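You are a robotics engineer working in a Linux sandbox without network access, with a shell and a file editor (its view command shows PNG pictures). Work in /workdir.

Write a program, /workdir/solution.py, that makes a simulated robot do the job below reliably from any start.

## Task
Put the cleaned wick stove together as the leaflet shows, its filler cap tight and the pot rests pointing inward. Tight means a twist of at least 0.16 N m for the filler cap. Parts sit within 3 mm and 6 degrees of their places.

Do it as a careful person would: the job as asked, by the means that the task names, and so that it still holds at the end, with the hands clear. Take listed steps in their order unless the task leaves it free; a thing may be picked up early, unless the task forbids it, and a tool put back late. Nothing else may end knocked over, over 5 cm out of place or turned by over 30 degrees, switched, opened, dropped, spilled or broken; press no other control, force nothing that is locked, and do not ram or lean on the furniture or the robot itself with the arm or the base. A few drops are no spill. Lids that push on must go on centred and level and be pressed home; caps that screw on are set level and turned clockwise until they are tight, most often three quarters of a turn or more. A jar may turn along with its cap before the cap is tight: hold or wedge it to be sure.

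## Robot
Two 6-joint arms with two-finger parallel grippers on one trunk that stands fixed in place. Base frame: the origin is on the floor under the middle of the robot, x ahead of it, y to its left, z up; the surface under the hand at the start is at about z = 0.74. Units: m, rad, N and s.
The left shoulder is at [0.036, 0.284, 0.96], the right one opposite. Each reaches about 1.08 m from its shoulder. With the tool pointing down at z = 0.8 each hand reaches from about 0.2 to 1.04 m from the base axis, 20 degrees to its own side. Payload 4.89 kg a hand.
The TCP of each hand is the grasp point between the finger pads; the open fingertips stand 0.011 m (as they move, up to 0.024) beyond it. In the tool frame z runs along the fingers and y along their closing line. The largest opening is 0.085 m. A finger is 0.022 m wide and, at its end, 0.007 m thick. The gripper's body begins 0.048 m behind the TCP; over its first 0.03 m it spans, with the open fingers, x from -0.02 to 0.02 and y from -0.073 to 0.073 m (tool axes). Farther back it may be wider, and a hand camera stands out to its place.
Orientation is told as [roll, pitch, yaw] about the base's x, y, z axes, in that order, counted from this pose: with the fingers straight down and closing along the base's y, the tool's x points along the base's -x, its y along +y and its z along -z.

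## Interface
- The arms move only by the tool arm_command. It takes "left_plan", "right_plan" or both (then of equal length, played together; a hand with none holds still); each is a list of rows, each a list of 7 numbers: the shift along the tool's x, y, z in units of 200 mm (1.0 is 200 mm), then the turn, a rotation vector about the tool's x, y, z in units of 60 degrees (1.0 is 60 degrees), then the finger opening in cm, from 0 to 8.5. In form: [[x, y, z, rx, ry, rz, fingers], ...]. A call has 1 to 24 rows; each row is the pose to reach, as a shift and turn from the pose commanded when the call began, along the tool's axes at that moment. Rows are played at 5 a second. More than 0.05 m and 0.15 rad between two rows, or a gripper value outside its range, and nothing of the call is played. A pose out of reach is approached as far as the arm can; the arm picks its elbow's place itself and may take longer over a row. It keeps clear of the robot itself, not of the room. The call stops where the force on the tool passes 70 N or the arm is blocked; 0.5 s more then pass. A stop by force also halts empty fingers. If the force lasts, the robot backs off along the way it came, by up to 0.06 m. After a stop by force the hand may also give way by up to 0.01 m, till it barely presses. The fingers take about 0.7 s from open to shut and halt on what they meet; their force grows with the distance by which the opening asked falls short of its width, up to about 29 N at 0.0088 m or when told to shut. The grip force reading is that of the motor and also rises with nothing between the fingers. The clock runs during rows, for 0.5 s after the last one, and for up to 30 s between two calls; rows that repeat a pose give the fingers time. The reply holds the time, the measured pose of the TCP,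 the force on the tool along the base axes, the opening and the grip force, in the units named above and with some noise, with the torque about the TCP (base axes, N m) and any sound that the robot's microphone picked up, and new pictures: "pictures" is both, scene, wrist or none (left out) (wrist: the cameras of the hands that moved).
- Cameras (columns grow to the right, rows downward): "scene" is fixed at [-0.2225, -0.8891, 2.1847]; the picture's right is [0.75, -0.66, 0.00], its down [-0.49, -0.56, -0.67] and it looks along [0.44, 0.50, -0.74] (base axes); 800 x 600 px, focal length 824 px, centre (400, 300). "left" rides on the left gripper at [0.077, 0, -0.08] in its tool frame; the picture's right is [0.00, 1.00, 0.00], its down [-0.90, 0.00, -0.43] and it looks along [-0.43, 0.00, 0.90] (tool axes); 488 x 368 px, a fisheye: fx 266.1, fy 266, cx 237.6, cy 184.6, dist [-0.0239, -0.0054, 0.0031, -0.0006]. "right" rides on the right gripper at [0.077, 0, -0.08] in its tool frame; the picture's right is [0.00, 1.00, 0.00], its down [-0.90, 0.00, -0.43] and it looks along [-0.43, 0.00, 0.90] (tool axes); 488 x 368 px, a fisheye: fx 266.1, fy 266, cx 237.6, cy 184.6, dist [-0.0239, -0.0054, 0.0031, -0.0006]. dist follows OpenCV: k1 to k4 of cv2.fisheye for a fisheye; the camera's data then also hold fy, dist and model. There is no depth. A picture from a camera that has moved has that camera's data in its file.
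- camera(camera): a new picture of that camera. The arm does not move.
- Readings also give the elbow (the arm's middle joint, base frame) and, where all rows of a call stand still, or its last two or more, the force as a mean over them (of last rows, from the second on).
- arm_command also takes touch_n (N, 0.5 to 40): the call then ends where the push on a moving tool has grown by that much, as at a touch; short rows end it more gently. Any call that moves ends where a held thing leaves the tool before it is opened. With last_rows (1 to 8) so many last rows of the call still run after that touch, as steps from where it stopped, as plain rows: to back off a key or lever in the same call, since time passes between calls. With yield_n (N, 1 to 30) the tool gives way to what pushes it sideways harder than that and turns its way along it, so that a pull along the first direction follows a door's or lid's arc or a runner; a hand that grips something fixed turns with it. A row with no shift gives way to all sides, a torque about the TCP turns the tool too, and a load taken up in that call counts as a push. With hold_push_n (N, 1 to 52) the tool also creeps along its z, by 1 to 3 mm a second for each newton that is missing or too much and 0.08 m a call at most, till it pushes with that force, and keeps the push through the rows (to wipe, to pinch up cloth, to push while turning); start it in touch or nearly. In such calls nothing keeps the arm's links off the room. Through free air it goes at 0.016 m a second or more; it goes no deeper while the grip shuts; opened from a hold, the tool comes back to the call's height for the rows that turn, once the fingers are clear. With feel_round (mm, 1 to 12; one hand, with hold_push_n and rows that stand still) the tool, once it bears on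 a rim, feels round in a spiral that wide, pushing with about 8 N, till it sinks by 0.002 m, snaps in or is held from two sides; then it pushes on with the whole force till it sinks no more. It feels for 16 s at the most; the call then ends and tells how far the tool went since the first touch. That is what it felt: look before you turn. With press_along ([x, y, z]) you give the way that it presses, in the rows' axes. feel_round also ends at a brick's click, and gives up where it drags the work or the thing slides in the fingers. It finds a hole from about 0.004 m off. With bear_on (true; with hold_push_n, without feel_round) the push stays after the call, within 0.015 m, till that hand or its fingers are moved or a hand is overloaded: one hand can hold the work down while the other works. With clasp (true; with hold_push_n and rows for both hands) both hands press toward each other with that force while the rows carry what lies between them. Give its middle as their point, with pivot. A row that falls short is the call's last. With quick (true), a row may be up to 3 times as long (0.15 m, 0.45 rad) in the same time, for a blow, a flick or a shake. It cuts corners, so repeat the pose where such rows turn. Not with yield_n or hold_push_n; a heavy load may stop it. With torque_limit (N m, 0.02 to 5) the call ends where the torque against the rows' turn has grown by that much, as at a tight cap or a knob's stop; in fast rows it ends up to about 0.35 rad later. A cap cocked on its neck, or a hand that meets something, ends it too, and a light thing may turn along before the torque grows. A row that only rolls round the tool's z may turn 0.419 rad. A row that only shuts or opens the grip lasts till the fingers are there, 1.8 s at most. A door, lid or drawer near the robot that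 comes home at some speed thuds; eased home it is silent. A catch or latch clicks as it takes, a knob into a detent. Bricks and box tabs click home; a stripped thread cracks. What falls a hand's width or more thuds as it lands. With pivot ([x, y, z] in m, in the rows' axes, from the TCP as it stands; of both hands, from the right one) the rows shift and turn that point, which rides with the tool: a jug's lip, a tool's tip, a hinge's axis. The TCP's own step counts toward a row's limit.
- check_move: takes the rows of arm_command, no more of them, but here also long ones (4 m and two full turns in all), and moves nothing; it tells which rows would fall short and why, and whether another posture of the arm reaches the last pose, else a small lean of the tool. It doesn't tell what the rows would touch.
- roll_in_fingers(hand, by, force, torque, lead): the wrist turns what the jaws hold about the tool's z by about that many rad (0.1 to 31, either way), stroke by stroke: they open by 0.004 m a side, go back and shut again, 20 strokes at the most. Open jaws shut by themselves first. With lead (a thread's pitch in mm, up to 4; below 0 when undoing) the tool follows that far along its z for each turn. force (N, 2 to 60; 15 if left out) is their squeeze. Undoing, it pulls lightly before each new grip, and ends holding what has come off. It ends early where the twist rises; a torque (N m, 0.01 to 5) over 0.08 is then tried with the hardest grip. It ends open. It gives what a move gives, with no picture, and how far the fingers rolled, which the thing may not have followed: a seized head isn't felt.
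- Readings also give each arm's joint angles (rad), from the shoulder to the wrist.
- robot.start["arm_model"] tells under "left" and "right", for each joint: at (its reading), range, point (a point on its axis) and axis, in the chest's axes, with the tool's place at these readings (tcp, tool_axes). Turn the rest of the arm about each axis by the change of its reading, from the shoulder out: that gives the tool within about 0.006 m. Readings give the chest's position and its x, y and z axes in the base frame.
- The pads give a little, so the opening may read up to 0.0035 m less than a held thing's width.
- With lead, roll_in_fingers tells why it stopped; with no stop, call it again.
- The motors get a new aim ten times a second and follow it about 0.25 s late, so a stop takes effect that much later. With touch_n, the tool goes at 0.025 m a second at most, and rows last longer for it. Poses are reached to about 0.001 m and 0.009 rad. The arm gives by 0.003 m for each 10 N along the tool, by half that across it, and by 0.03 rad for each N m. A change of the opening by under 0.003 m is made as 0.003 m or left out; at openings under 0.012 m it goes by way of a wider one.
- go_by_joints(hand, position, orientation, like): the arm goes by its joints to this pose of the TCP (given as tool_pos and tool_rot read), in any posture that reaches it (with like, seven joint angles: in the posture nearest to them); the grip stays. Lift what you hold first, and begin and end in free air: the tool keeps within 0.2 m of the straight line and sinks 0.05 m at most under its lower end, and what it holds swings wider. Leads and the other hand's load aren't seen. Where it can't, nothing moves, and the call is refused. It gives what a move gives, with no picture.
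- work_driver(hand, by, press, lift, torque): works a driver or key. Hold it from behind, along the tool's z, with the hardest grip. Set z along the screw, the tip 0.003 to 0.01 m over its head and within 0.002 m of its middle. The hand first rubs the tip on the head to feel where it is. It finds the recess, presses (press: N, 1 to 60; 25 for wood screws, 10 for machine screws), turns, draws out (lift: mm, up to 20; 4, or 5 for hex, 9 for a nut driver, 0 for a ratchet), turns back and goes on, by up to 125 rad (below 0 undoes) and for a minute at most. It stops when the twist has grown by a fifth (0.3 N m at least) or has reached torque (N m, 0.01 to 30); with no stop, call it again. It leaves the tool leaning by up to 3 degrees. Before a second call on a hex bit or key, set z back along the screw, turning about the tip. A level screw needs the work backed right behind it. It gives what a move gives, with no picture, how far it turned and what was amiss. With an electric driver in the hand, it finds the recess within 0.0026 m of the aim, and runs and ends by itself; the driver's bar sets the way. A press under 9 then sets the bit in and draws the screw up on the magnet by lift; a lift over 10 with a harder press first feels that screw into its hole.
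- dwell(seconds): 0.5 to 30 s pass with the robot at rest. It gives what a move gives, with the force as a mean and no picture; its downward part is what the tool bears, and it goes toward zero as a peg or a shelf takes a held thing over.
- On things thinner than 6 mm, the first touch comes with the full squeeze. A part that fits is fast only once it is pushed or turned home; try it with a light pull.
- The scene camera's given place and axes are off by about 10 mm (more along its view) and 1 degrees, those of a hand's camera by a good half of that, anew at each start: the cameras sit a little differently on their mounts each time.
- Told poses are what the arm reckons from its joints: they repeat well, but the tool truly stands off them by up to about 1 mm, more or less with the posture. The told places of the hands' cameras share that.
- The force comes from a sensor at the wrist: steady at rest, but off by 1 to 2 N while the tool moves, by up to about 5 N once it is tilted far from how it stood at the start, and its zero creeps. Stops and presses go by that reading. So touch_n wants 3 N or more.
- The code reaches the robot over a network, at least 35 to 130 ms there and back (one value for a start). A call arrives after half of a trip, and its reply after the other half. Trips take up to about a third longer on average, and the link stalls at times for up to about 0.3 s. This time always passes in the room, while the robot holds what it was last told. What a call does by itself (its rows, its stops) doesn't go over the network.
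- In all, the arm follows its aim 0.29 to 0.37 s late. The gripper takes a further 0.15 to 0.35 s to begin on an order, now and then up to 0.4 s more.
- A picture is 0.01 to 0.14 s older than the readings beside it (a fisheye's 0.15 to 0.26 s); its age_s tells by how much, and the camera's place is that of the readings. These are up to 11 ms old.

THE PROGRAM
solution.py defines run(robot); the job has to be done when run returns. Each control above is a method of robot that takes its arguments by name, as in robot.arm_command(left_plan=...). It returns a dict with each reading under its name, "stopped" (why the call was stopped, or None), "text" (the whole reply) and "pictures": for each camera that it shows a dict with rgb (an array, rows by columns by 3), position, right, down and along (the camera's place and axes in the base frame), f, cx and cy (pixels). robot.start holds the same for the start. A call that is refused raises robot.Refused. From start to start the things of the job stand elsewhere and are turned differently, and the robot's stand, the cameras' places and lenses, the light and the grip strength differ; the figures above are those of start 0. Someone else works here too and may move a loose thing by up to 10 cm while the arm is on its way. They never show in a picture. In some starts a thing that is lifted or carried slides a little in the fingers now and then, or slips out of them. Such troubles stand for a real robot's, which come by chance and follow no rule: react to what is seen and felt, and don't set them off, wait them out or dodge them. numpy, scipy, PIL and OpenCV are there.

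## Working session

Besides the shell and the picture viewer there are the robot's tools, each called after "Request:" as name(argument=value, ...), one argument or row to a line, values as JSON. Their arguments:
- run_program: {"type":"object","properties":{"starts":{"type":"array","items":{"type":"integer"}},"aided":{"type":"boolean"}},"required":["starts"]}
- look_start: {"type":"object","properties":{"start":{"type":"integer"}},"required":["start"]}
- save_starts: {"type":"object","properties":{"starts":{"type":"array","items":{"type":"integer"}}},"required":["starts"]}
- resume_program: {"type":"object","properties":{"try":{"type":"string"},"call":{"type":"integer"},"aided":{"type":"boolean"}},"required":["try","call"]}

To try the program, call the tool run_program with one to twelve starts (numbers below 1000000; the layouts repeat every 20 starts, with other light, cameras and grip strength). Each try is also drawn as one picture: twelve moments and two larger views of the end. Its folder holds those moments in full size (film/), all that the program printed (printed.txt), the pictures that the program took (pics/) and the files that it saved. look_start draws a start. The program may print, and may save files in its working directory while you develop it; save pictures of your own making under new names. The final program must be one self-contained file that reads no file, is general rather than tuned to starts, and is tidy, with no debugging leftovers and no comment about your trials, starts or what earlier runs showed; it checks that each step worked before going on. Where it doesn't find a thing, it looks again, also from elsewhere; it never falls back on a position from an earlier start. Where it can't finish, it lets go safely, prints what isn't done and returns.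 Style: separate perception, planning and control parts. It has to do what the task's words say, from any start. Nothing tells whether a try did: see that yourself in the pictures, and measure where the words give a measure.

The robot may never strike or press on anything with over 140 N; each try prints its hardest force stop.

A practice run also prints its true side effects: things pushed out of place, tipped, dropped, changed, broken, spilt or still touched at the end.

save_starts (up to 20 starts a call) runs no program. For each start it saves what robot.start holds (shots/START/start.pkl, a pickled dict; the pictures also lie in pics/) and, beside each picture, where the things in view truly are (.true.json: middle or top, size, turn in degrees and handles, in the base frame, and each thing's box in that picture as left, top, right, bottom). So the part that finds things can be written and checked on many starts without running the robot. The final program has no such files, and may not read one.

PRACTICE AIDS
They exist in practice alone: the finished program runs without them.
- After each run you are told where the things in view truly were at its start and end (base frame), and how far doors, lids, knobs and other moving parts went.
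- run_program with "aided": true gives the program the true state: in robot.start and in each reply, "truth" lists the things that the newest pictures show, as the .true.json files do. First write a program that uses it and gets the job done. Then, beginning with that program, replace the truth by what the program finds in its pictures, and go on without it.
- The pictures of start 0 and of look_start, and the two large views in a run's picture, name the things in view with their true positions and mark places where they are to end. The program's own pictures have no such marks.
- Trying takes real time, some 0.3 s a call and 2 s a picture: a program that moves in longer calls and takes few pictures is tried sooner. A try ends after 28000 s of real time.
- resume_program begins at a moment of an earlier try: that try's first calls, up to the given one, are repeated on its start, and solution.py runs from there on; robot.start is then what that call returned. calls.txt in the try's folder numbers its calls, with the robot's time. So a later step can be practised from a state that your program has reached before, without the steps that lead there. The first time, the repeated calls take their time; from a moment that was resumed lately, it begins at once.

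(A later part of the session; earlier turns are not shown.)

Request:
run_program(
  starts=[316,317,318,319,320,321,322,323,324,325,326,327],
)

```text
start 316: the program ran to its end; ended at 742 s after 367 calls; force stops 0; side effects: none; picture: runs/029_start316/film.png
truly, at the start (base frame, m): stove tank middle [0.626, 0.093, 0.842], turned -89.0 degrees; small burner sleeve middle [0.533, -0.12, 0.784], turned -180.0 degrees; large burner sleeve middle [0.665, -0.138, 0.784], turned -180.0 degrees; flame spreader middle [0.412, -0.128, 0.753], turned 113.0 degrees; heat shield middle [0.66, -0.282, 0.783], turned -180.0 degrees; top plate middle [0.62, 0.431, 0.752], turned -86.0 degrees; pot rest middle [0.525, 0.296, 0.757], turned -4.0 degrees; pot rest middle [0.606, 0.29, 0.757], turned -4.0 degrees; pot rest middle [0.688, 0.285, 0.757], turned -4.0 degrees; filler cap middle [0.559, -0.298, 0.752], turned -69.0 degrees; orange tray middle [0.615, -0.22, 0.747], turned -90.0 degrees; brown tray middle [0.616, 0.398, 0.747], turned -94.0 degrees; stove leaflet middle [0.9, 0.359, 0.873], turned -85.0 degrees
truly, at the end (base frame, m): stove tank middle [0.627, 0.093, 0.842], turned -89.0 degrees; small burner sleeve middle [0.627, 0.094, 0.89], turned -134.0 degrees; large burner sleeve middle [0.626, 0.095, 0.89], turned 136.0 degrees; flame spreader middle [0.627, 0.093, 0.936], turned 159.0 degrees; heat shield middle [0.626, 0.094, 0.889], turned 180.0 degrees; top plate middle [0.638, 0.092, 0.94], turned -89.0 degrees; pot rest middle [0.658, 0.146, 0.948], turned 60.0 degrees; pot rest middle [0.566, 0.091, 0.948], turned -179.0 degrees; pot rest middle [0.659, 0.039, 0.948], turned -59.0 degrees; filler cap middle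 [0.526, 0.092, 0.82], turned -79.0 degrees
The filler cap is tight at 0.28 N m.
Setback: the large burner sleeve slid in the fingers.
The stove is put together.

start 317: the program ran to its end; ended at 713 s after 350 calls; force stops 0; side effects: none; picture: runs/029_start317/film.png
truly, at the start (base frame, m): stove tank middle [0.665, 0.032, 0.842], turned -88.0 degrees; small burner sleeve middle [0.587, -0.168, 0.784], turned 180.0 degrees; large burner sleeve middle [0.719, -0.187, 0.784], turned 180.0 degrees; flame spreader middle [0.432, -0.181, 0.753], turned -166.0 degrees; heat shield middle [0.713, -0.331, 0.783], turned 180.0 degrees; top plate middle [0.672, 0.382, 0.752], turned -82.0 degrees; pot rest middle [0.585, 0.241, 0.757], turned 0.0 degrees; pot rest middle [0.667, 0.241, 0.757], turned 0.0 degrees; pot rest middle [0.749, 0.241, 0.757], turned 0.0 degrees; filler cap middle [0.593, -0.346, 0.752], turned -63.0 degrees; orange tray middle [0.668, -0.269, 0.747], turned -90.0 degrees; brown tray middle [0.669, 0.349, 0.747], turned -90.0 degrees; stove leaflet middle [0.949, 0.306, 0.873], turned -90.0 degrees
truly, at the end (base frame, m): stove tank middle [0.665, 0.032, 0.842], turned -88.0 degrees; small burner sleeve middle [0.665, 0.033, 0.89], turned 167.0 degrees; large burner sleeve middle [0.665, 0.033, 0.89], turned -134.0 degrees; flame spreader middle [0.666, 0.032, 0.936], turned -119.0 degrees; heat shield middle [0.664, 0.032, 0.889], turned -167.0 degrees; top plate middle [0.66, 0.024, 0.94], turned 152.0 degrees; pot rest middle [0.694, 0.088, 0.948], turned 62.0 degrees; pot rest middle [0.604, 0.03, 0.948], turned -178.0 degrees; pot rest middle [0.698, -0.019, 0.948], turned -58.0 degrees; filler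 cap middle [0.564, 0.028, 0.82], turned -63.0 degrees
The filler cap is tight at 0.46 N m.
The stove is put together.

start 318: the program ran to its end; ended at 765 s after 358 calls; force stops 0; side effects: none; picture: runs/029_start318/film.png
truly, at the start (base frame, m): stove tank middle [0.605, 0.085, 0.842], turned -87.0 degrees; small burner sleeve middle [0.533, -0.12, 0.784], turned 180.0 degrees; large burner sleeve middle [0.665, -0.138, 0.784], turned 180.0 degrees; flame spreader middle [0.531, -0.245, 0.757], turned 5.0 degrees; heat shield middle [0.66, -0.282, 0.783], turned 180.0 degrees; top plate middle [0.617, 0.424, 0.752], turned -83.0 degrees; pot rest middle [0.528, 0.284, 0.757], turned -1.0 degrees; pot rest middle [0.61, 0.283, 0.757], turned -1.0 degrees; pot rest middle [0.692, 0.281, 0.757], turned -1.0 degrees; filler cap middle [0.525, -0.325, 0.752], turned 180.0 degrees; brown tray middle [0.614, 0.391, 0.747], turned -91.0 degrees; stove leaflet middle [0.891, 0.373, 0.873], turned -93.0 degrees; orange tray middle [0.615, -0.22, 0.747], turned -90.0 degrees
truly, at the end (base frame, m): stove tank middle [0.539, 0.107, 0.842], turned -87.0 degrees; small burner sleeve middle [0.539, 0.108, 0.89], turned -147.0 degrees; large burner sleeve middle [0.539, 0.109, 0.89], turned 142.0 degrees; flame spreader middle [0.54, 0.107, 0.936], turned 12.0 degrees; heat shield middle [0.537, 0.107, 0.889], turned -176.0 degrees; top plate middle [0.548, 0.107, 0.94], turned -87.0 degrees; pot rest middle [0.476, 0.102, 0.948], turned -177.0 degrees; pot rest middle [0.566, 0.161, 0.948], turned 63.0 degrees; pot rest middle [0.572, 0.055, 0.948], turned -57.0 degrees; filler cap middle [0.438, 0.102, 0.82], turned -131.0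 degrees
The filler cap is tight at 0.28 N m.
The stove is put together.

start 319: the program ran to its end; ended at 903 s after 417 calls; force stops 0; side effects: none; picture: runs/029_start319/film.png
truly, at the start (base frame, m): stove tank middle [0.605, 0.087, 0.842], turned -93.0 degrees; small burner sleeve middle [0.533, -0.12, 0.784], turned 180.0 degrees; large burner sleeve middle [0.665, -0.138, 0.784], turned 180.0 degrees; flame spreader middle [0.538, -0.256, 0.757], turned -17.0 degrees; heat shield middle [0.66, -0.282, 0.783], turned 180.0 degrees; top plate middle [0.617, 0.423, 0.752], turned -82.0 degrees; pot rest middle [0.531, 0.282, 0.757], turned 0.0 degrees; pot rest middle [0.613, 0.282, 0.757], turned 0.0 degrees; pot rest middle [0.695, 0.282, 0.757], turned 0.0 degrees; filler cap middle [0.525, -0.325, 0.752], turned 180.0 degrees; brown tray middle [0.615, 0.39, 0.747], turned -90.0 degrees; orange tray middle [0.615, -0.22, 0.747], turned -90.0 degrees; stove leaflet middle [0.899, 0.447, 0.873], turned -84.0 degrees
truly, at the end (base frame, m): stove tank middle [0.605, 0.087, 0.842], turned -93.0 degrees; small burner sleeve middle [0.605, 0.088, 0.89], turned 177.0 degrees; large burner sleeve middle [0.605, 0.089, 0.89], turned 132.0 degrees; flame spreader middle [0.605, 0.087, 0.936], turned -14.0 degrees; heat shield middle [0.604, 0.088, 0.889], turned 177.0 degrees; top plate middle [0.615, 0.087, 0.94], turned -93.0 degrees; pot rest middle [0.543, 0.091, 0.948], turned 177.0 degrees; pot rest middle [0.639, 0.139, 0.948], turned 56.0 degrees; pot rest middle [0.632, 0.033, 0.948], turned -63.0 degrees; filler cap middle [0.504, 0.092, 0.82], turned -138.0 degrees
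The filler cap is tight at 0.38 N m.
Setback: the small burner sleeve isn't where it was.
Setback: the part slipped out of the fingers.
Setback: the part slipped out of the fingers.
Setback: the part slipped out of the fingers.
The stove is put together.

start 320: the program ran to its end; ended at 732 s after 350 calls; force stops 0; side effects: none; picture: runs/029_start320/film.png
truly, at the start (base frame, m): stove tank middle [0.611, -0.013, 0.842], turned -90.0 degrees; small burner sleeve middle [0.533, -0.22, 0.784], turned -180.0 degrees; large burner sleeve middle [0.665, -0.238, 0.784], turned -180.0 degrees; flame spreader middle [0.394, -0.27, 0.753], turned -114.0 degrees; heat shield middle [0.66, -0.382, 0.783], turned -180.0 degrees; top plate middle [0.615, 0.329, 0.752], turned -80.0 degrees; pot rest middle [0.533, 0.185, 0.757], turned 2.0 degrees; pot rest middle [0.615, 0.188, 0.757], turned 2.0 degrees; pot rest middle [0.697, 0.191, 0.757], turned 2.0 degrees; filler cap middle [0.525, -0.425, 0.752], turned 180.0 degrees; orange tray middle [0.615, -0.32, 0.747], turned -90.0 degrees; brown tray middle [0.614, 0.296, 0.747], turned -88.0 degrees
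truly, at the end (base frame, m): stove tank middle [0.689, -0.001, 0.842], turned -90.0 degrees; small burner sleeve middle [0.69, 0.0, 0.89], turned 166.0 degrees; large burner sleeve middle [0.689, 0.001, 0.89], turned 135.0 degrees; flame spreader middle [0.69, 0.0, 0.936], turned -114.0 degrees; heat shield middle [0.69, 0.0, 0.889], turned -167.0 degrees; top plate middle [0.684, -0.01, 0.94], turned 151.0 degrees; pot rest middle [0.721, -0.053, 0.948], turned -59.0 degrees; pot rest middle [0.628, -0.002, 0.948], turned -179.0 degrees; pot rest middle [0.719, 0.053, 0.948], turned 61.0 degrees; filler cap middle [0.588, -0.002, 0.82], turned -131.0 degrees
Setback: the views of the tank don't agree.
The filler cap is tight at 0.29 N m.
The stove is put together.

start 321: the program ran to its end; ended at 707 s after 364 calls; force stops 0; side effects: none; picture: runs/029_start321/film.png
truly, at the start (base frame, m): stove tank middle [0.678, 0.176, 0.842], turned -89.0 degrees; small burner sleeve middle [0.583, -0.02, 0.784], turned 180.0 degrees; large burner sleeve middle [0.715, -0.038, 0.784], turned 180.0 degrees; flame spreader middle [0.469, -0.062, 0.753], turned -87.0 degrees; heat shield middle [0.71, -0.182, 0.783], turned 180.0 degrees; top plate middle [0.67, 0.525, 0.752], turned -86.0 degrees; pot rest middle [0.574, 0.389, 0.757], turned -4.0 degrees; pot rest middle [0.656, 0.384, 0.757], turned -4.0 degrees; pot rest middle [0.738, 0.378, 0.757], turned -4.0 degrees; filler cap middle [0.59, -0.204, 0.752], turned -163.0 degrees; orange tray middle [0.665, -0.12, 0.747], turned -90.0 degrees; brown tray middle [0.665, 0.492, 0.747], turned -94.0 degrees; stove leaflet middle [0.94, 0.448, 0.873], turned -90.0 degrees
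truly, at the end (base frame, m): stove tank middle [0.678, 0.176, 0.842], turned -89.0 degrees; small burner sleeve middle [0.678, 0.175, 0.89], turned -134.0 degrees; large burner sleeve middle [0.678, 0.174, 0.89], turned 180.0 degrees; flame spreader middle [0.679, 0.176, 0.936], turned -56.0 degrees; heat shield middle [0.677, 0.176, 0.889], turned 147.0 degrees; top plate middle [0.688, 0.176, 0.94], turned -89.0 degrees; pot rest middle [0.709, 0.124, 0.948], turned -59.0 degrees; pot rest middle [0.707, 0.231, 0.948], turned 61.0 degrees; pot rest middle [0.615, 0.175, 0.948], turned -179.0 degrees; filler cap middle [0.577, 0.175, 0.82], turned 169.0 degrees
The filler cap is tight at 0.28 N m.
The stove is put together.

start 322: the program ran to its end; ended at 745 s after 364 calls; force stops 0; side effects: none; picture: runs/029_start322/film.png
truly, at the start (base frame, m): stove tank middle [0.654, 0.086, 0.842], turned -95.0 degrees; small burner sleeve middle [0.583, -0.12, 0.784], turned -180.0 degrees; large burner sleeve middle [0.715, -0.138, 0.784], turned -180.0 degrees; flame spreader middle [0.467, -0.178, 0.753], turned -94.0 degrees; heat shield middle [0.71, -0.282, 0.783], turned -180.0 degrees; top plate middle [0.667, 0.423, 0.752], turned -82.0 degrees; pot rest middle [0.581, 0.282, 0.757], turned 0.0 degrees; pot rest middle [0.663, 0.282, 0.757], turned 0.0 degrees; pot rest middle [0.745, 0.282, 0.757], turned 0.0 degrees; filler cap middle [0.602, -0.331, 0.752], turned -165.0 degrees; brown tray middle [0.665, 0.39, 0.747], turned -90.0 degrees; orange tray middle [0.665, -0.22, 0.747], turned -90.0 degrees; stove leaflet middle [0.925, 0.37, 0.873], turned -93.0 degrees
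truly, at the end (base frame, m): stove tank middle [0.654, 0.086, 0.842], turned -95.0 degrees; small burner sleeve middle [0.655, 0.086, 0.89], turned -154.0 degrees; large burner sleeve middle [0.654, 0.088, 0.89], turned -141.0 degrees; flame spreader middle [0.655, 0.086, 0.936], turned -55.0 degrees; heat shield middle [0.655, 0.086, 0.889], turned 175.0 degrees; top plate middle [0.665, 0.086, 0.94], turned -95.0 degrees; pot rest middle [0.594, 0.092, 0.948], turned 175.0 degrees; pot rest middle [0.68, 0.03, 0.948], turned -65.0 degrees; pot rest middle [0.69, 0.137, 0.948], turned 54.0 degrees; filler cap middle [0.554, 0.095, 0.82], turned -177.0 degrees
Setback: the fingers didn't get the filler cap.
The filler cap is tight at 0.28 N m.
The stove is put together.

start 323: the program ran to its end; ended at 688 s after 337 calls; force stops 0; side effects: none; picture: runs/029_start323/film.png
truly, at the start (base frame, m): stove tank middle [0.612, 0.088, 0.842], turned -88.0 degrees; small burner sleeve middle [0.533, -0.12, 0.784], turned 180.0 degrees; large burner sleeve middle [0.665, -0.138, 0.784], turned 180.0 degrees; flame spreader middle [0.354, -0.147, 0.753], turned 68.0 degrees; heat shield middle [0.66, -0.282, 0.783], turned 180.0 degrees; top plate middle [0.622, 0.42, 0.752], turned -83.0 degrees; pot rest middle [0.533, 0.281, 0.757], turned -1.0 degrees; pot rest middle [0.615, 0.279, 0.757], turned -1.0 degrees; pot rest middle [0.697, 0.277, 0.757], turned -1.0 degrees; filler cap middle [0.525, -0.325, 0.752], turned 180.0 degrees; orange tray middle [0.615, -0.22, 0.747], turned -90.0 degrees; brown tray middle [0.619, 0.387, 0.747], turned -91.0 degrees; stove leaflet middle [0.901, 0.338, 0.873], turned -85.0 degrees
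truly, at the end (base frame, m): stove tank middle [0.612, 0.088, 0.842], turned -88.0 degrees; small burner sleeve middle [0.612, 0.089, 0.89], turned -133.0 degrees; large burner sleeve middle [0.612, 0.089, 0.89], turned 139.0 degrees; flame spreader middle [0.613, 0.088, 0.936], turned 120.0 degrees; heat shield middle [0.612, 0.088, 0.889], turned -178.0 degrees; top plate middle [0.622, 0.088, 0.94], turned -88.0 degrees; pot rest middle [0.55, 0.085, 0.948], turned -178.0 degrees; pot rest middle [0.641, 0.142, 0.948], turned 62.0 degrees; pot rest middle [0.644, 0.035, 0.948], turned -58.0 degrees; filler cap middle [0.511, 0.084, 0.82], turned -127.0 degrees
The filler cap is tight at 0.29 N m.
The stove is put together.

start 324: the program ran to its end; ended at 1086 s after 500 calls; force stops 0; side effects: none; picture: runs/029_start324/film.png
truly, at the start (base frame, m): stove tank middle [0.592, 0.033, 0.842], turned -87.0 degrees; small burner sleeve middle [0.533, -0.17, 0.784], turned 180.0 degrees; large burner sleeve middle [0.665, -0.188, 0.784], turned 180.0 degrees; flame spreader middle [0.359, -0.217, 0.753], turned 178.0 degrees; heat shield middle [0.663, -0.341, 0.783], turned -62.0 degrees; top plate middle [0.631, 0.371, 0.752], turned 77.0 degrees; pot rest middle [0.535, 0.234, 0.757], turned -179.0 degrees; pot rest middle [0.609, 0.229, 0.757], turned -4.0 degrees; pot rest middle [0.691, 0.224, 0.757], turned -4.0 degrees; filler cap middle [0.545, -0.356, 0.752], turned -13.0 degrees; brown tray middle [0.618, 0.337, 0.747], turned -94.0 degrees; orange tray middle [0.615, -0.27, 0.747], turned -90.0 degrees; stove leaflet middle [0.89, 0.352, 0.873], turned -89.0 degrees
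truly, at the end (base frame, m): stove tank middle [0.591, 0.032, 0.842], turned -87.0 degrees; small burner sleeve middle [0.591, 0.033, 0.89], turned 153.0 degrees; large burner sleeve middle [0.592, 0.033, 0.89], turned 138.0 degrees; flame spreader middle [0.592, 0.033, 0.936], turned 167.0 degrees; heat shield middle [0.592, 0.032, 0.889], turned -49.0 degrees; top plate middle [0.585, 0.042, 0.94], turned 33.0 degrees; pot rest middle [0.529, 0.03, 0.948], turned -176.0 degrees; pot rest middle [0.619, 0.089, 0.948], turned 64.0 degrees; pot rest middle [0.624, -0.018, 0.948], turned -56.0 degrees; filler cap middle [0.491, 0.026, 0.82], turned -10.0 degrees
The filler cap is tight at 0.29 N m.
Setback: the part slipped out of the fingers.
Setback: the pot rest isn't where it was.
Setback: the fingers didn't get the pot rest.
Setback: the part slipped out of the fingers.
Setback: the pot rest isn't where it was.
The stove is put together.

start 325: the program ran to its end; ended at 704 s after 343 calls; force stops 0; side effects: none; picture: runs/029_start325/film.png
truly, at the start (base frame, m): stove tank middle [0.672, 0.035, 0.842], turned -88.0 degrees; small burner sleeve middle [0.583, -0.166, 0.784], turned -179.0 degrees; large burner sleeve middle [0.716, -0.183, 0.784], turned -179.0 degrees; flame spreader middle [0.484, -0.179, 0.753], turned 79.0 degrees; heat shield middle [0.712, -0.327, 0.783], turned -179.0 degrees; top plate middle [0.667, 0.373, 0.752], turned -82.0 degrees; pot rest middle [0.581, 0.232, 0.757], turned 0.0 degrees; pot rest middle [0.663, 0.232, 0.757], turned 0.0 degrees; pot rest middle [0.745, 0.232, 0.757], turned 0.0 degrees; filler cap middle [0.577, -0.371, 0.752], turned -179.0 degrees; orange tray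 middle [0.666, -0.265, 0.747], turned -89.0 degrees; brown tray middle [0.665, 0.34, 0.747], turned -90.0 degrees
truly, at the end (base frame, m): stove tank middle [0.671, 0.035, 0.842], turned -89.0 degrees; small burner sleeve middle [0.671, 0.036, 0.89], turned 168.0 degrees; large burner sleeve middle [0.672, 0.037, 0.89], turned -133.0 degrees; flame spreader middle [0.672, 0.035, 0.936], turned 96.0 degrees; heat shield middle [0.671, 0.035, 0.889], turned -164.0 degrees; top plate middle [0.667, 0.026, 0.94], turned 151.0 degrees; pot rest middle [0.705, -0.018, 0.948], turned -59.0 degrees; pot rest middle [0.611, 0.033, 0.948], turned -178.0 degrees; pot rest middle [0.702, 0.089, 0.948], turned 61.0 degrees; filler cap middle [0.57, 0.032, 0.82], turned -133.0 degrees
The filler cap is tight at 0.40 N m.
The stove is put together.

start 326: the program ran to its end; ended at 716 s after 353 calls; force stops 0; side effects: none; picture: runs/029_start326/film.png
truly, at the start (base frame, m): stove tank middle [0.593, 0.09, 0.842], turned -86.0 degrees; small burner sleeve middle [0.533, -0.12, 0.784], turned 180.0 degrees; large burner sleeve middle [0.665, -0.138, 0.784], turned 180.0 degrees; flame spreader middle [0.376, -0.194, 0.753], turned 93.0 degrees; heat shield middle [0.66, -0.282, 0.783], turned 180.0 degrees; top plate middle [0.617, 0.423, 0.752], turned -82.0 degrees; pot rest middle [0.531, 0.282, 0.757], turned 0.0 degrees; pot rest middle [0.613, 0.282, 0.757], turned 0.0 degrees; pot rest middle [0.695, 0.282, 0.757], turned 0.0 degrees; filler cap middle [0.556, -0.3, 0.752], turned 94.0 degrees; brown tray middle [0.615, 0.39, 0.747], turned -90.0 degrees; orange tray middle [0.615, -0.22, 0.747], turned -90.0 degrees;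 stove leaflet middle [0.901, 0.367, 0.873], turned -87.0 degrees
truly, at the end (base frame, m): stove tank middle [0.593, 0.09, 0.842], turned -86.0 degrees; small burner sleeve middle [0.593, 0.091, 0.89], turned -174.0 degrees; large burner sleeve middle [0.592, 0.091, 0.89], turned 140.0 degrees; flame spreader middle [0.594, 0.091, 0.936], turned 143.0 degrees; heat shield middle [0.592, 0.091, 0.889], turned -176.0 degrees; top plate middle [0.603, 0.09, 0.94], turned -86.0 degrees; pot rest middle [0.532, 0.086, 0.948], turned -176.0 degrees; pot rest middle [0.62, 0.145, 0.948], turned 63.0 degrees; pot rest middle [0.627, 0.038, 0.948], turned -56.0 degrees; filler cap middle [0.492, 0.084, 0.82], turned 83.0 degrees
The filler cap is tight at 0.34 N m.
Setback: the small burner sleeve isn't where it was.
The stove is put together.

start 327: the program ran to its end; ended at 662 s after 340 calls; force stops 0; side effects: none; picture: runs/029_start327/film.png
truly, at the start (base frame, m): stove tank middle [0.619, 0.068, 0.842], turned -90.0 degrees; small burner sleeve middle [0.533, -0.12, 0.784], turned 180.0 degrees; large burner sleeve middle [0.7, -0.143, 0.784], turned -98.0 degrees; flame spreader middle [0.539, -0.194, 0.757], turned 93.0 degrees; heat shield middle [0.66, -0.282, 0.783], turned 180.0 degrees; top plate middle [0.627, 0.417, 0.752], turned -85.0 degrees; pot rest middle [0.532, 0.281, 0.757], turned -3.0 degrees; pot rest middle [0.614, 0.276, 0.757], turned -3.0 degrees; pot rest middle [0.696, 0.271, 0.757], turned -3.0 degrees; filler cap middle [0.547, -0.342, 0.752], turned 107.0 degrees; orange tray middle [0.615, -0.22, 0.747], turned -90.0 degrees; brown tray middle [0.622, 0.383, 0.747], turned -93.0 degrees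; stove leaflet middle [0.907, 0.428, 0.873], turned -89.0 degrees
truly, at the end (base frame, m): stove tank middle [0.619, 0.068, 0.842], turned -90.0 degrees; small burner sleeve middle [0.619, 0.069, 0.89], turned -120.0 degrees; large burner sleeve middle [0.619, 0.069, 0.89], turned -127.0 degrees; flame spreader middle [0.619, 0.069, 0.936], turned 94.0 degrees; heat shield middle [0.618, 0.068, 0.889], turned -180.0 degrees; top plate middle [0.629, 0.068, 0.94], turned -90.0 degrees; pot rest middle [0.557, 0.068, 0.948], turned -180.0 degrees; pot rest middle [0.649, 0.121, 0.948], turned 60.0 degrees; pot rest middle [0.649, 0.015, 0.948], turned -59.0 degrees; filler cap middle [0.518, 0.068, 0.82], turned 36.0 degrees
The filler cap is tight at 0.30 N m.
The stove is put together.
```

View /workdir/runs/029_start324/film.png

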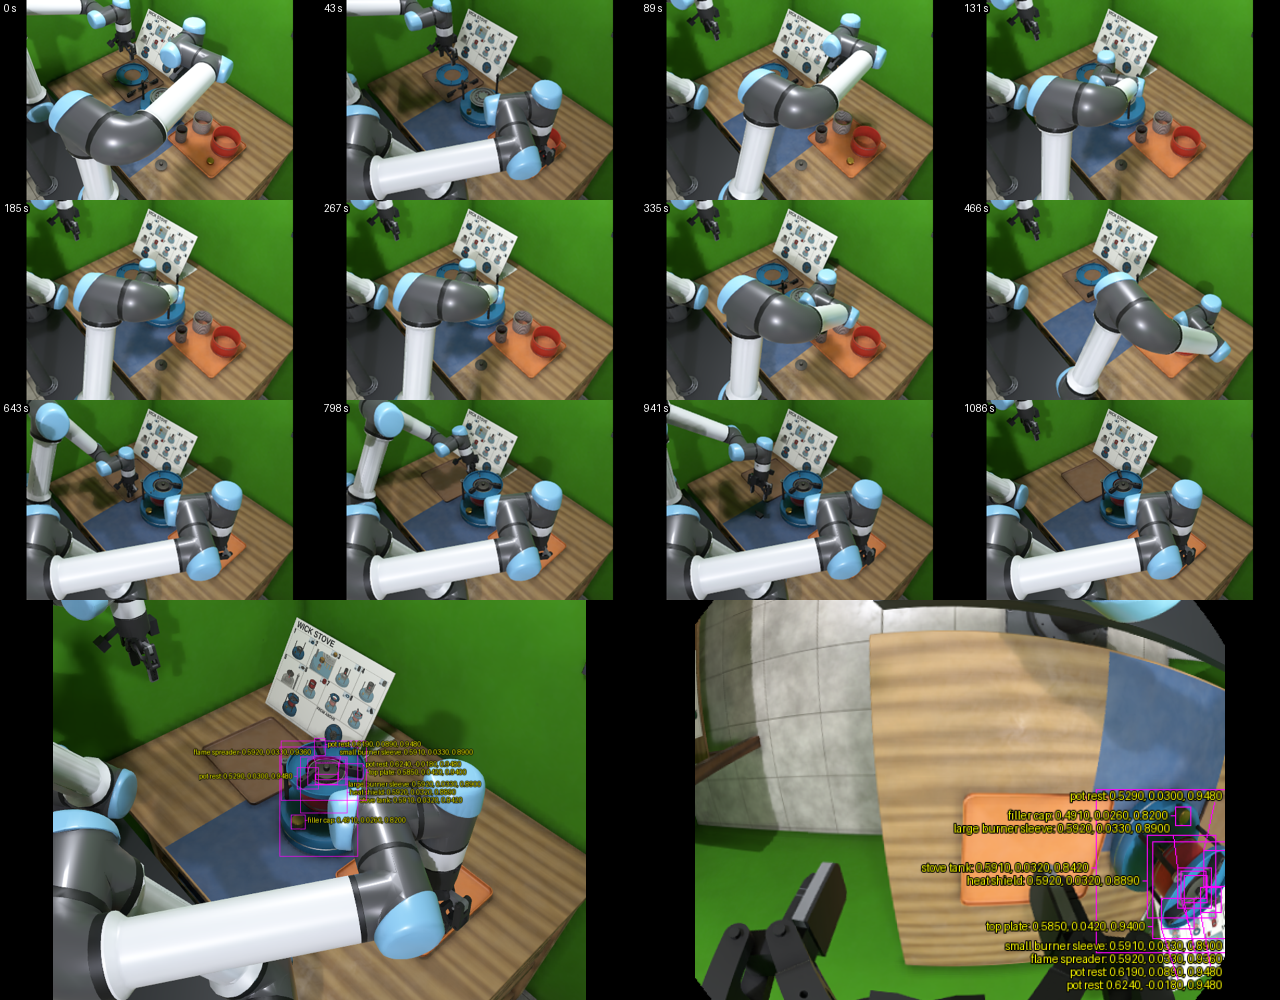

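View /workdir/runs/029_start319/film.png

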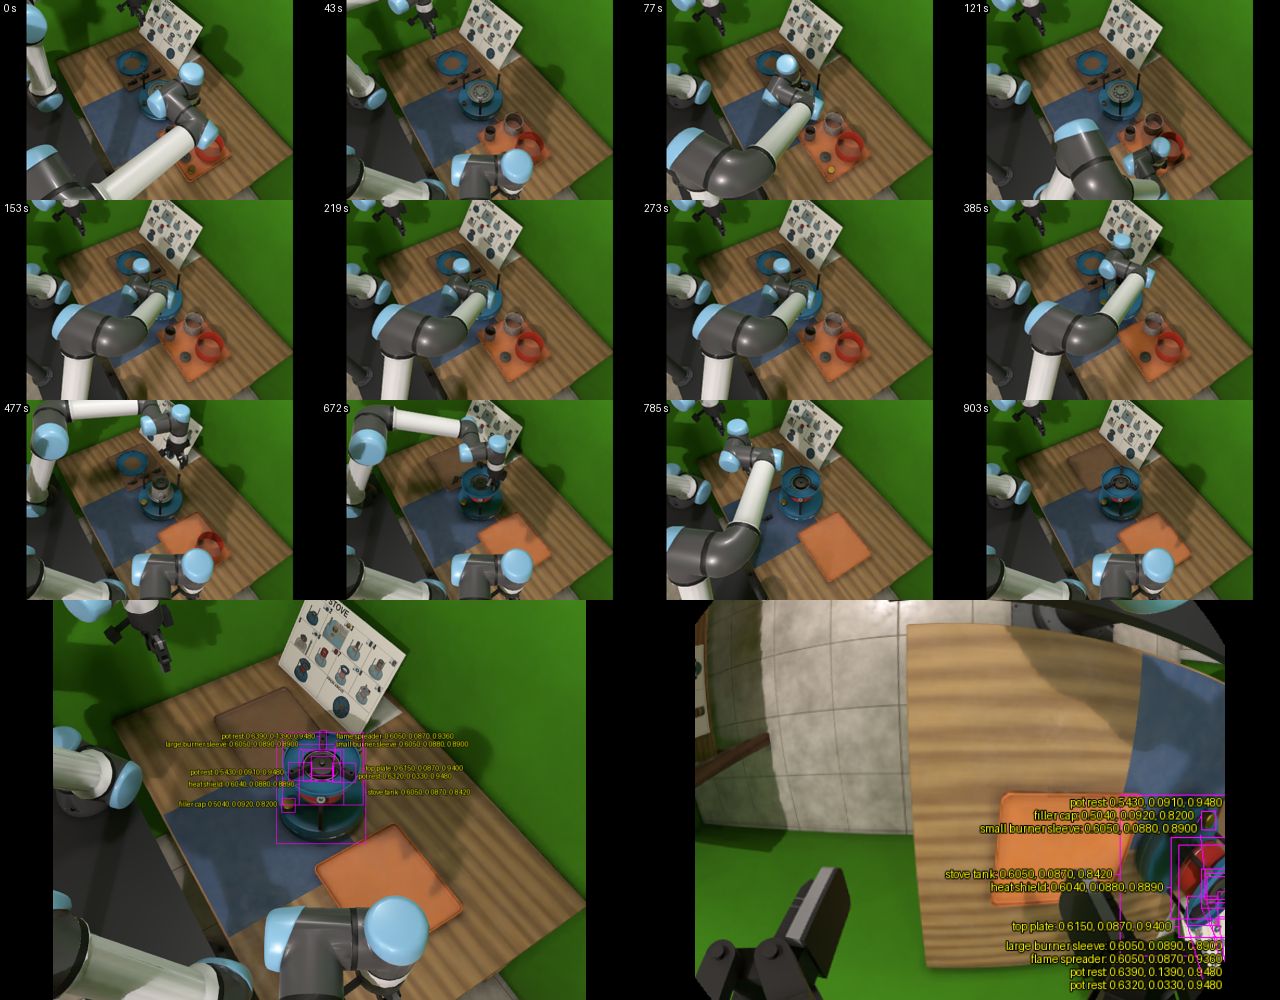

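Request:
run_program(
  starts=[428,429,430,431,432,433,434,435,436,437,438,439],
)

```text
start 428: the program ran to its end; ended at 694 s after 340 calls; force stops 0; side effects: none; picture: runs/030_start428/film.png
truly, at the start (base frame, m): stove tank middle [0.606, 0.133, 0.842], turned -85.0 degrees; small burner sleeve middle [0.533, -0.07, 0.784], turned 180.0 degrees; large burner sleeve middle [0.665, -0.088, 0.784], turned 180.0 degrees; flame spreader middle [0.435, -0.095, 0.753], turned -151.0 degrees; heat shield middle [0.659, -0.251, 0.783], turned 98.0 degrees; top plate middle [0.62, 0.475, 0.752], turned -82.0 degrees; pot rest middle [0.533, 0.334, 0.757], turned 0.0 degrees; pot rest middle [0.615, 0.334, 0.757], turned 0.0 degrees; pot rest middle [0.697, 0.333, 0.757], turned 0.0 degrees; filler cap middle [0.525, -0.275, 0.752], turned 180.0 degrees; orange tray middle [0.615, -0.17, 0.747], turned -90.0 degrees; brown tray middle [0.618, 0.442, 0.747], turned -90.0 degrees; stove leaflet middle [0.917, 0.41, 0.873], turned -90.0 degrees
truly, at the end (base frame, m): stove tank middle [0.605, 0.134, 0.842], turned -86.0 degrees; small burner sleeve middle [0.606, 0.134, 0.89], turned -130.0 degrees; large burner sleeve middle [0.605, 0.136, 0.89], turned -176.0 degrees; flame spreader middle [0.607, 0.135, 0.936], turned -131.0 degrees; heat shield middle [0.605, 0.134, 0.889], turned 104.0 degrees; top plate middle [0.617, 0.135, 0.94], turned -86.0 degrees; pot rest middle [0.633, 0.19, 0.948], turned 64.0 degrees; pot rest middle [0.545, 0.129, 0.948], turned -176.0 degrees; pot rest middle [0.641, 0.083, 0.948], turned -55.0 degrees; filler cap middle [0.505, 0.126, 0.82], turned 142.0 degrees
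The filler cap is tight at 0.28 N m.
The stove is put together.

start 429: the program ran to its end; ended at 704 s after 341 calls; force stops 0; side effects: none; picture: runs/030_start429/film.png
truly, at the start (base frame, m): stove tank middle [0.624, 0.088, 0.842], turned -88.0 degrees; small burner sleeve middle [0.533, -0.12, 0.784], turned 180.0 degrees; large burner sleeve middle [0.665, -0.138, 0.784], turned 180.0 degrees; flame spreader middle [0.385, -0.212, 0.753], turned 95.0 degrees; heat shield middle [0.66, -0.282, 0.783], turned 180.0 degrees; top plate middle [0.617, 0.423, 0.752], turned -82.0 degrees; pot rest middle [0.531, 0.282, 0.757], turned 0.0 degrees; pot rest middle [0.613, 0.282, 0.757], turned 0.0 degrees; pot rest middle [0.695, 0.282, 0.757], turned 0.0 degrees; filler cap middle [0.539, -0.297, 0.752], turned -45.0 degrees; orange tray middle [0.615, -0.22, 0.747], turned -90.0 degrees; brown tray middle [0.615, 0.39, 0.747], turned -90.0 degrees; stove leaflet middle [0.868, 0.352, 0.873], turned -91.0 degrees
truly, at the end (base frame, m): stove tank middle [0.624, 0.088, 0.842], turned -88.0 degrees; small burner sleeve middle [0.624, 0.089, 0.89], turned -133.0 degrees; large burner sleeve middle [0.624, 0.09, 0.89], turned 137.0 degrees; flame spreader middle [0.624, 0.089, 0.936], turned 143.0 degrees; heat shield middle [0.624, 0.089, 0.889], turned -177.0 degrees; top plate middle [0.634, 0.088, 0.94], turned -88.0 degrees; pot rest middle [0.653, 0.142, 0.948], turned 62.0 degrees; pot rest middle [0.561, 0.086, 0.948], turned -178.0 degrees; pot rest middle [0.656, 0.035, 0.948], turned -58.0 degrees; filler cap middle [0.523, 0.086, 0.82], turned -43.0 degrees
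The filler cap is tight at 0.31 N m.
The stove is put together.

start 430: the program ran to its end; ended at 723 s after 358 calls; force stops 0; side effects: none; picture: runs/030_start430/film.png
truly, at the start (base frame, m): stove tank middle [0.679, 0.043, 0.842], turned -91.0 degrees; small burner sleeve middle [0.604, -0.168, 0.784], turned 176.0 degrees; large burner sleeve middle [0.734, -0.196, 0.784], turned 176.0 degrees; flame spreader middle [0.59, -0.306, 0.757], turned 24.0 degrees; heat shield middle [0.718, -0.339, 0.783], turned 176.0 degrees; top plate middle [0.669, 0.372, 0.752], turned -80.0 degrees; pot rest middle [0.588, 0.228, 0.757], turned 2.0 degrees; pot rest middle [0.67, 0.23, 0.757], turned 2.0 degrees; pot rest middle [0.752, 0.233, 0.757], turned 2.0 degrees; filler cap middle [0.618, -0.382, 0.752], turned -3.0 degrees; orange tray middle [0.678, -0.274, 0.747], turned -94.0 degrees; brown tray middle [0.668, 0.338, 0.747], turned -88.0 degrees; stove leaflet middle [0.95, 0.306, 0.873], turned -84.0 degrees
truly, at the end (base frame, m): stove tank middle [0.679, 0.043, 0.842], turned -91.0 degrees; small burner sleeve middle [0.679, 0.045, 0.89], turned 158.0 degrees; large burner sleeve middle [0.679, 0.045, 0.89], turned -157.0 degrees; flame spreader middle [0.679, 0.044, 0.936], turned 24.0 degrees; heat shield middle [0.678, 0.044, 0.889], turned -170.0 degrees; top plate middle [0.674, 0.035, 0.94], turned 149.0 degrees; pot rest middle [0.711, 0.097, 0.948], turned 58.0 degrees; pot rest middle [0.618, 0.044, 0.948], turned 178.0 degrees; pot rest middle [0.709, -0.011, 0.948], turned -62.0 degrees; filler cap middle [0.578, 0.046, 0.82], turned -62.0 degrees
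The filler cap is tight at 0.29 N m.
Setback: the large burner sleeve isn't where it was.
The stove is put together.

start 431: the program ran to its end; ended at 761 s after 387 calls; force stops 0; side effects: none; picture: runs/030_start431/film.png
truly, at the start (base frame, m): stove tank middle [0.619, 0.097, 0.842], turned -90.0 degrees; small burner sleeve middle [0.563, -0.115, 0.784], turned -174.0 degrees; large burner sleeve middle [0.696, -0.119, 0.784], turned -174.0 degrees; flame spreader middle [0.443, -0.202, 0.753], turned -168.0 degrees; heat shield middle [0.707, -0.263, 0.783], turned -174.0 degrees; top plate middle [0.622, 0.429, 0.752], turned -81.0 degrees; pot rest middle [0.537, 0.286, 0.757], turned 1.0 degrees; pot rest middle [0.619, 0.288, 0.757], turned 1.0 degrees; pot rest middle [0.701, 0.289, 0.757], turned 1.0 degrees; filler cap middle [0.577, -0.32, 0.752], turned -174.0 degrees; orange tray middle [0.655, -0.206, 0.747], turned -84.0 degrees; brown tray middle [0.62, 0.396, 0.747], turned -89.0 degrees
truly, at the end (base frame, m): stove tank middle [0.619, 0.097, 0.842], turned -90.0 degrees; small burner sleeve middle [0.619, 0.097, 0.89], turned -145.0 degrees; large burner sleeve middle [0.62, 0.098, 0.89], turned -130.0 degrees; flame spreader middle [0.62, 0.097, 0.936], turned -122.0 degrees; heat shield middle [0.618, 0.097, 0.889], turned -171.0 degrees; top plate middle [0.63, 0.096, 0.94], turned -90.0 degrees; pot rest middle [0.65, 0.15, 0.948], turned 60.0 degrees; pot rest middle [0.559, 0.096, 0.948], turned 180.0 degrees; pot rest middle [0.651, 0.043, 0.948], turned -60.0 degrees; filler cap middle [0.518, 0.096, 0.82], turned -148.0 degrees
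The filler cap is tight at 0.34 N m.
Setback: the small burner sleeve slid in the fingers.
Setback: the pot rest isn't where it was.
The stove is put together.

start 432: the program ran to its end; ended at 675 s after 344 calls; force stops 0; side effects: none; picture: runs/030_start432/film.png
truly, at the start (base frame, m): stove tank middle [0.629, -0.02, 0.842], turned -93.0 degrees; small burner sleeve middle [0.533, -0.22, 0.784], turned 180.0 degrees; large burner sleeve middle [0.665, -0.238, 0.784], turned 180.0 degrees; flame spreader middle [0.356, -0.268, 0.753], turned 174.0 degrees; heat shield middle [0.675, -0.385, 0.783], turned -109.0 degrees; top plate middle [0.623, 0.313, 0.752], turned -83.0 degrees; pot rest middle [0.535, 0.173, 0.757], turned -1.0 degrees; pot rest middle [0.617, 0.172, 0.757], turned -1.0 degrees; pot rest middle [0.699, 0.17, 0.757], turned -1.0 degrees; filler cap middle [0.547, -0.397, 0.752], turned -27.0 degrees; brown tray middle [0.62, 0.279, 0.747], turned -91.0 degrees; orange tray middle [0.615, -0.32, 0.747], turned -90.0 degrees; stove leaflet middle [0.919, 0.326, 0.873], turned -91.0 degrees
truly, at the end (base frame, m): stove tank middle [0.629, -0.021, 0.842], turned -93.0 degrees; small burner sleeve middle [0.629, -0.02, 0.89], turned 163.0 degrees; large burner sleeve middle [0.63, -0.019, 0.89], turned -137.0 degrees; flame spreader middle [0.63, -0.02, 0.936], turned 170.0 degrees; heat shield middle [0.629, -0.02, 0.889], turned -97.0 degrees; top plate middle [0.623, -0.029, 0.94], turned 147.0 degrees; pot rest middle [0.656, -0.075, 0.948], turned -62.0 degrees; pot rest middle [0.567, -0.016, 0.948], turned 177.0 degrees; pot rest middle [0.662, 0.032, 0.948], turned 57.0 degrees; filler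 cap middle [0.528, -0.014, 0.82], turned -15.0 degrees
The filler cap is tight at 0.38 N m.
The stove is put together.

start 433: the program ran to its end; ended at 724 s after 351 calls; force stops 0; side effects: none; picture: runs/030_start433/film.png
truly, at the start (base frame, m): stove tank middle [0.654, -0.006, 0.842], turned -93.0 degrees; small burner sleeve middle [0.598, -0.218, 0.784], turned -176.0 degrees; large burner sleeve middle [0.731, -0.227, 0.784], turned -176.0 degrees; flame spreader middle [0.447, -0.284, 0.753], turned 60.0 degrees; heat shield middle [0.736, -0.371, 0.783], turned -176.0 degrees; top plate middle [0.667, 0.323, 0.752], turned -82.0 degrees; pot rest middle [0.581, 0.182, 0.757], turned 0.0 degrees; pot rest middle [0.663, 0.182, 0.757], turned 0.0 degrees; pot rest middle [0.745, 0.182, 0.757], turned 0.0 degrees; filler cap middle [0.623, -0.403, 0.752], turned -61.0 degrees; orange tray middle [0.687, -0.312, 0.747], turned -86.0 degrees; brown tray middle [0.665, 0.29, 0.747], turned -90.0 degrees
truly, at the end (base frame, m): stove tank middle [0.654, -0.006, 0.842], turned -93.0 degrees; small burner sleeve middle [0.654, -0.005, 0.89], turned 179.0 degrees; large burner sleeve middle [0.654, -0.005, 0.89], turned -134.0 degrees; flame spreader middle [0.655, -0.005, 0.936], turned 57.0 degrees; heat shield middle [0.654, -0.005, 0.889], turned -165.0 degrees; top plate middle [0.648, -0.014, 0.94], turned 147.0 degrees; pot rest middle [0.593, -0.002, 0.948], turned 177.0 degrees; pot rest middle [0.682, -0.06, 0.948], turned -63.0 degrees; pot rest middle [0.687, 0.046, 0.948], turned 57.0 degrees; filler cap middle [0.553, 0.0, 0.82], turned -64.0 degrees
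The filler cap is tight at 0.28 N m.
The stove is put together.

start 434: the program ran to its end; ended at 698 s after 342 calls; force stops 0; side effects: none; picture: runs/030_start434/film.png
truly, at the start (base frame, m): stove tank middle [0.618, 0.132, 0.842], turned -88.0 degrees; small burner sleeve middle [0.537, -0.066, 0.784], turned 178.0 degrees; large burner sleeve middle [0.668, -0.09, 0.784], turned 178.0 degrees; flame spreader middle [0.529, -0.197, 0.757], turned -90.0 degrees; heat shield middle [0.657, -0.233, 0.783], turned 178.0 degrees; top plate middle [0.614, 0.464, 0.752], turned -81.0 degrees; pot rest middle [0.53, 0.321, 0.757], turned 1.0 degrees; pot rest middle [0.612, 0.322, 0.757], turned 1.0 degrees; pot rest middle [0.694, 0.323, 0.757], turned 1.0 degrees; filler cap middle [0.545, -0.296, 0.752], turned -36.0 degrees; orange tray middle [0.615, -0.17, 0.747], turned -92.0 degrees; brown tray middle [0.613, 0.43, 0.747], turned -89.0 degrees; stove leaflet middle [0.897, 0.382, 0.873], turned -87.0 degrees
truly, at the end (base frame, m): stove tank middle [0.617, 0.133, 0.842], turned -88.0 degrees; small burner sleeve middle [0.618, 0.132, 0.89], turned -140.0 degrees; large burner sleeve middle [0.617, 0.134, 0.89], turned -179.0 degrees; flame spreader middle [0.619, 0.132, 0.936], turned -77.0 degrees; heat shield middle [0.617, 0.133, 0.889], turned 179.0 degrees; top plate middle [0.628, 0.133, 0.94], turned -89.0 degrees; pot rest middle [0.648, 0.187, 0.948], turned 61.0 degrees; pot rest middle [0.556, 0.131, 0.948], turned -179.0 degrees; pot rest middle [0.65, 0.08, 0.948], turned -59.0 degrees; filler cap middle [0.517, 0.13, 0.82], turned 33.0 degrees
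The filler cap is tight at 0.32 N m.
The stove is put together.

start 435: the program ran to its end; ended at 696 s after 341 calls; force stops 0; side effects: none; picture: runs/030_start435/film.png
truly, at the start (base frame, m): stove tank middle [0.722, 0.121, 0.842], turned -91.0 degrees; small burner sleeve middle [0.633, -0.07, 0.784], turned 180.0 degrees; large burner sleeve middle [0.765, -0.088, 0.784], turned 180.0 degrees; flame spreader middle [0.548, -0.119, 0.753], turned -175.0 degrees; heat shield middle [0.76, -0.232, 0.783], turned 180.0 degrees; top plate middle [0.717, 0.48, 0.752], turned -85.0 degrees; pot rest middle [0.624, 0.343, 0.757], turned -3.0 degrees; pot rest middle [0.706, 0.339, 0.757], turned -3.0 degrees; pot rest middle [0.788, 0.335, 0.757], turned -3.0 degrees; filler cap middle [0.625, -0.275, 0.752], turned 180.0 degrees; brown tray middle [0.713, 0.447, 0.747], turned -93.0 degrees; orange tray middle [0.715, -0.17, 0.747], turned -90.0 degrees; stove leaflet middle [0.996, 0.325, 0.873], turned -90.0 degrees
truly, at the end (base frame, m): stove tank middle [0.721, 0.122, 0.842], turned -92.0 degrees; small burner sleeve middle [0.722, 0.121, 0.89], turned -137.0 degrees; large burner sleeve middle [0.721, 0.123, 0.89], turned 150.0 degrees; flame spreader middle [0.722, 0.121, 0.936], turned -177.0 degrees; heat shield middle [0.722, 0.122, 0.889], turned -169.0 degrees; top plate middle [0.715, 0.114, 0.94], turned 148.0 degrees; pot rest middle [0.749, 0.068, 0.948], turned -62.0 degrees; pot rest middle [0.659, 0.124, 0.948], turned 178.0 degrees; pot rest middle [0.753, 0.175, 0.948], turned 58.0 degrees; filler cap middle [0.62, 0.125, 0.82], turned 139.0 degrees
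The filler cap is tight at 0.28 N m.
The stove is put together.

start 436: the program ran to its end; ended at 779 s after 362 calls; force stops 0; side effects: none; picture: runs/030_start436/film.png
truly, at the start (base frame, m): stove tank middle [0.626, 0.092, 0.842], turned -89.0 degrees; small burner sleeve middle [0.533, -0.12, 0.784], turned 180.0 degrees; large burner sleeve middle [0.665, -0.138, 0.784], turned 180.0 degrees; flame spreader middle [0.412, -0.128, 0.753], turned 113.0 degrees; heat shield middle [0.66, -0.282, 0.783], turned 180.0 degrees; top plate middle [0.621, 0.431, 0.752], turned -86.0 degrees; pot rest middle [0.525, 0.296, 0.757], turned -4.0 degrees; pot rest middle [0.606, 0.29, 0.757], turned -4.0 degrees; pot rest middle [0.688, 0.284, 0.757], turned -4.0 degrees; filler cap middle [0.559, -0.298, 0.752], turned -69.0 degrees; orange tray middle [0.615, -0.22, 0.747], turned -90.0 degrees; brown tray middle [0.616, 0.398, 0.747], turned -94.0 degrees; stove leaflet middle [0.9, 0.359, 0.873], turned -85.0 degrees
truly, at the end (base frame, m): stove tank middle [0.625, 0.093, 0.842], turned -90.0 degrees; small burner sleeve middle [0.626, 0.094, 0.89], turned -168.0 degrees; large burner sleeve middle [0.625, 0.095, 0.89], turned 136.0 degrees; flame spreader middle [0.626, 0.094, 0.936], turned 158.0 degrees; heat shield middle [0.624, 0.093, 0.889], turned 179.0 degrees; top plate middle [0.637, 0.092, 0.94], turned -90.0 degrees; pot rest middle [0.657, 0.146, 0.948], turned 60.0 degrees; pot rest middle [0.565, 0.092, 0.948], turned 180.0 degrees; pot rest middle [0.657, 0.039, 0.948], turned -60.0 degrees; filler cap middle [0.524, 0.092, 0.82], turned -80.0 degrees
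The filler cap is tight at 0.31 N m.
Setback: the small burner sleeve isn't where it was.
The stove is put together.

start 437: the program ran to its end; ended at 715 s after 355 calls; force stops 0; side effects: none; picture: runs/030_start437/film.png
truly, at the start (base frame, m): stove tank middle [0.665, 0.032, 0.842], turned -88.0 degrees; small burner sleeve middle [0.587, -0.168, 0.784], turned 180.0 degrees; large burner sleeve middle [0.719, -0.187, 0.784], turned 180.0 degrees; flame spreader middle [0.432, -0.181, 0.753], turned -166.0 degrees; heat shield middle [0.713, -0.331, 0.783], turned 180.0 degrees; top plate middle [0.672, 0.382, 0.752], turned -82.0 degrees; pot rest middle [0.585, 0.241, 0.757], turned 0.0 degrees; pot rest middle [0.667, 0.241, 0.757], turned 0.0 degrees; pot rest middle [0.749, 0.241, 0.757], turned 0.0 degrees; filler cap middle [0.593, -0.346, 0.752], turned -63.0 degrees; orange tray middle [0.668, -0.269, 0.747], turned -90.0 degrees; brown tray middle [0.669, 0.349, 0.747], turned -90.0 degrees; stove leaflet middle [0.949, 0.306, 0.873], turned -90.0 degrees
truly, at the end (base frame, m): stove tank middle [0.665, 0.032, 0.842], turned -88.0 degrees; small burner sleeve middle [0.665, 0.033, 0.89], turned 169.0 degrees; large burner sleeve middle [0.664, 0.033, 0.89], turned -133.0 degrees; flame spreader middle [0.665, 0.032, 0.936], turned -120.0 degrees; heat shield middle [0.664, 0.032, 0.889], turned -164.0 degrees; top plate middle [0.659, 0.022, 0.94], turned 152.0 degrees; pot rest middle [0.693, 0.085, 0.948], turned 61.0 degrees; pot rest middle [0.697, -0.021, 0.948], turned -57.0 degrees; pot rest middle [0.603, 0.03, 0.948], turned -178.0 degrees; filler cap middle [0.564, 0.028, 0.82], turned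 -61.0 degrees
The filler cap is tight at 0.34 N m.
The stove is put together.

start 438: the program ran to its end; ended at 687 s after 346 calls; force stops 0; side effects: none; picture: runs/030_start438/film.png
truly, at the start (base frame, m): stove tank middle [0.605, 0.085, 0.842], turned -87.0 degrees; small burner sleeve middle [0.533, -0.12, 0.784], turned 180.0 degrees; large burner sleeve middle [0.665, -0.138, 0.784], turned 180.0 degrees; flame spreader middle [0.531, -0.245, 0.757], turned 5.0 degrees; heat shield middle [0.66, -0.282, 0.783], turned 180.0 degrees; top plate middle [0.617, 0.424, 0.752], turned -83.0 degrees; pot rest middle [0.528, 0.284, 0.757], turned -1.0 degrees; pot rest middle [0.61, 0.283, 0.757], turned -1.0 degrees; pot rest middle [0.692, 0.281, 0.757], turned -1.0 degrees; filler cap middle [0.525, -0.325, 0.752], turned 180.0 degrees; orange tray middle [0.615, -0.22, 0.747], turned -90.0 degrees; brown tray middle [0.614, 0.391, 0.747], turned -91.0 degrees; stove leaflet middle [0.891, 0.373, 0.873], turned -93.0 degrees
truly, at the end (base frame, m): stove tank middle [0.605, 0.085, 0.842], turned -87.0 degrees; small burner sleeve middle [0.605, 0.086, 0.89], turned -132.0 degrees; large burner sleeve middle [0.605, 0.087, 0.89], turned 139.0 degrees; flame spreader middle [0.606, 0.085, 0.936], turned 8.0 degrees; heat shield middle [0.605, 0.085, 0.889], turned -177.0 degrees; top plate middle [0.614, 0.086, 0.94], turned -87.0 degrees; pot rest middle [0.632, 0.141, 0.948], turned 63.0 degrees; pot rest middle [0.542, 0.082, 0.948], turned -177.0 degrees; pot rest middle [0.638, 0.034, 0.948], turned -56.0 degrees; filler cap middle [0.504, 0.08, 0.82], turned -132.0 degrees
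The filler cap is tight at 0.43 N m.
The stove is put together.

start 439: the program ran to its end; ended at 722 s after 356 calls; force stops 0; side effects: none; picture: runs/030_start439/film.png
truly, at the start (base frame, m): stove tank middle [0.605, 0.087, 0.842], turned -93.0 degrees; small burner sleeve middle [0.533, -0.12, 0.784], turned 180.0 degrees; large burner sleeve middle [0.665, -0.138, 0.784], turned 180.0 degrees; flame spreader middle [0.538, -0.256, 0.757], turned -17.0 degrees; heat shield middle [0.66, -0.282, 0.783], turned 180.0 degrees; top plate middle [0.617, 0.423, 0.752], turned -82.0 degrees; pot rest middle [0.531, 0.282, 0.757], turned 0.0 degrees; pot rest middle [0.613, 0.282, 0.757], turned 0.0 degrees; pot rest middle [0.695, 0.282, 0.757], turned 0.0 degrees; filler cap middle [0.525, -0.325, 0.752], turned 180.0 degrees; orange tray middle [0.615, -0.22, 0.747], turned -90.0 degrees; brown tray middle [0.615, 0.39, 0.747], turned -90.0 degrees; stove leaflet middle [0.899, 0.447, 0.873], turned -84.0 degrees
truly, at the end (base frame, m): stove tank middle [0.605, 0.086, 0.842], turned -93.0 degrees; small burner sleeve middle [0.605, 0.087, 0.89], turned -137.0 degrees; large burner sleeve middle [0.605, 0.088, 0.89], turned 133.0 degrees; flame spreader middle [0.605, 0.086, 0.936], turned -19.0 degrees; heat shield middle [0.605, 0.087, 0.889], turned 178.0 degrees; top plate middle [0.615, 0.085, 0.94], turned -93.0 degrees; pot rest middle [0.638, 0.136, 0.948], turned 57.0 degrees; pot rest middle [0.544, 0.088, 0.948], turned 177.0 degrees; pot rest middle [0.633, 0.03, 0.948], turned -62.0 degrees; filler cap middle [0.504, 0.092, 0.82], turned 109.0 degrees
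Setback: the fingers didn't get the filler cap.
The filler cap is tight at 0.29 N m.
The stove is put together.
```

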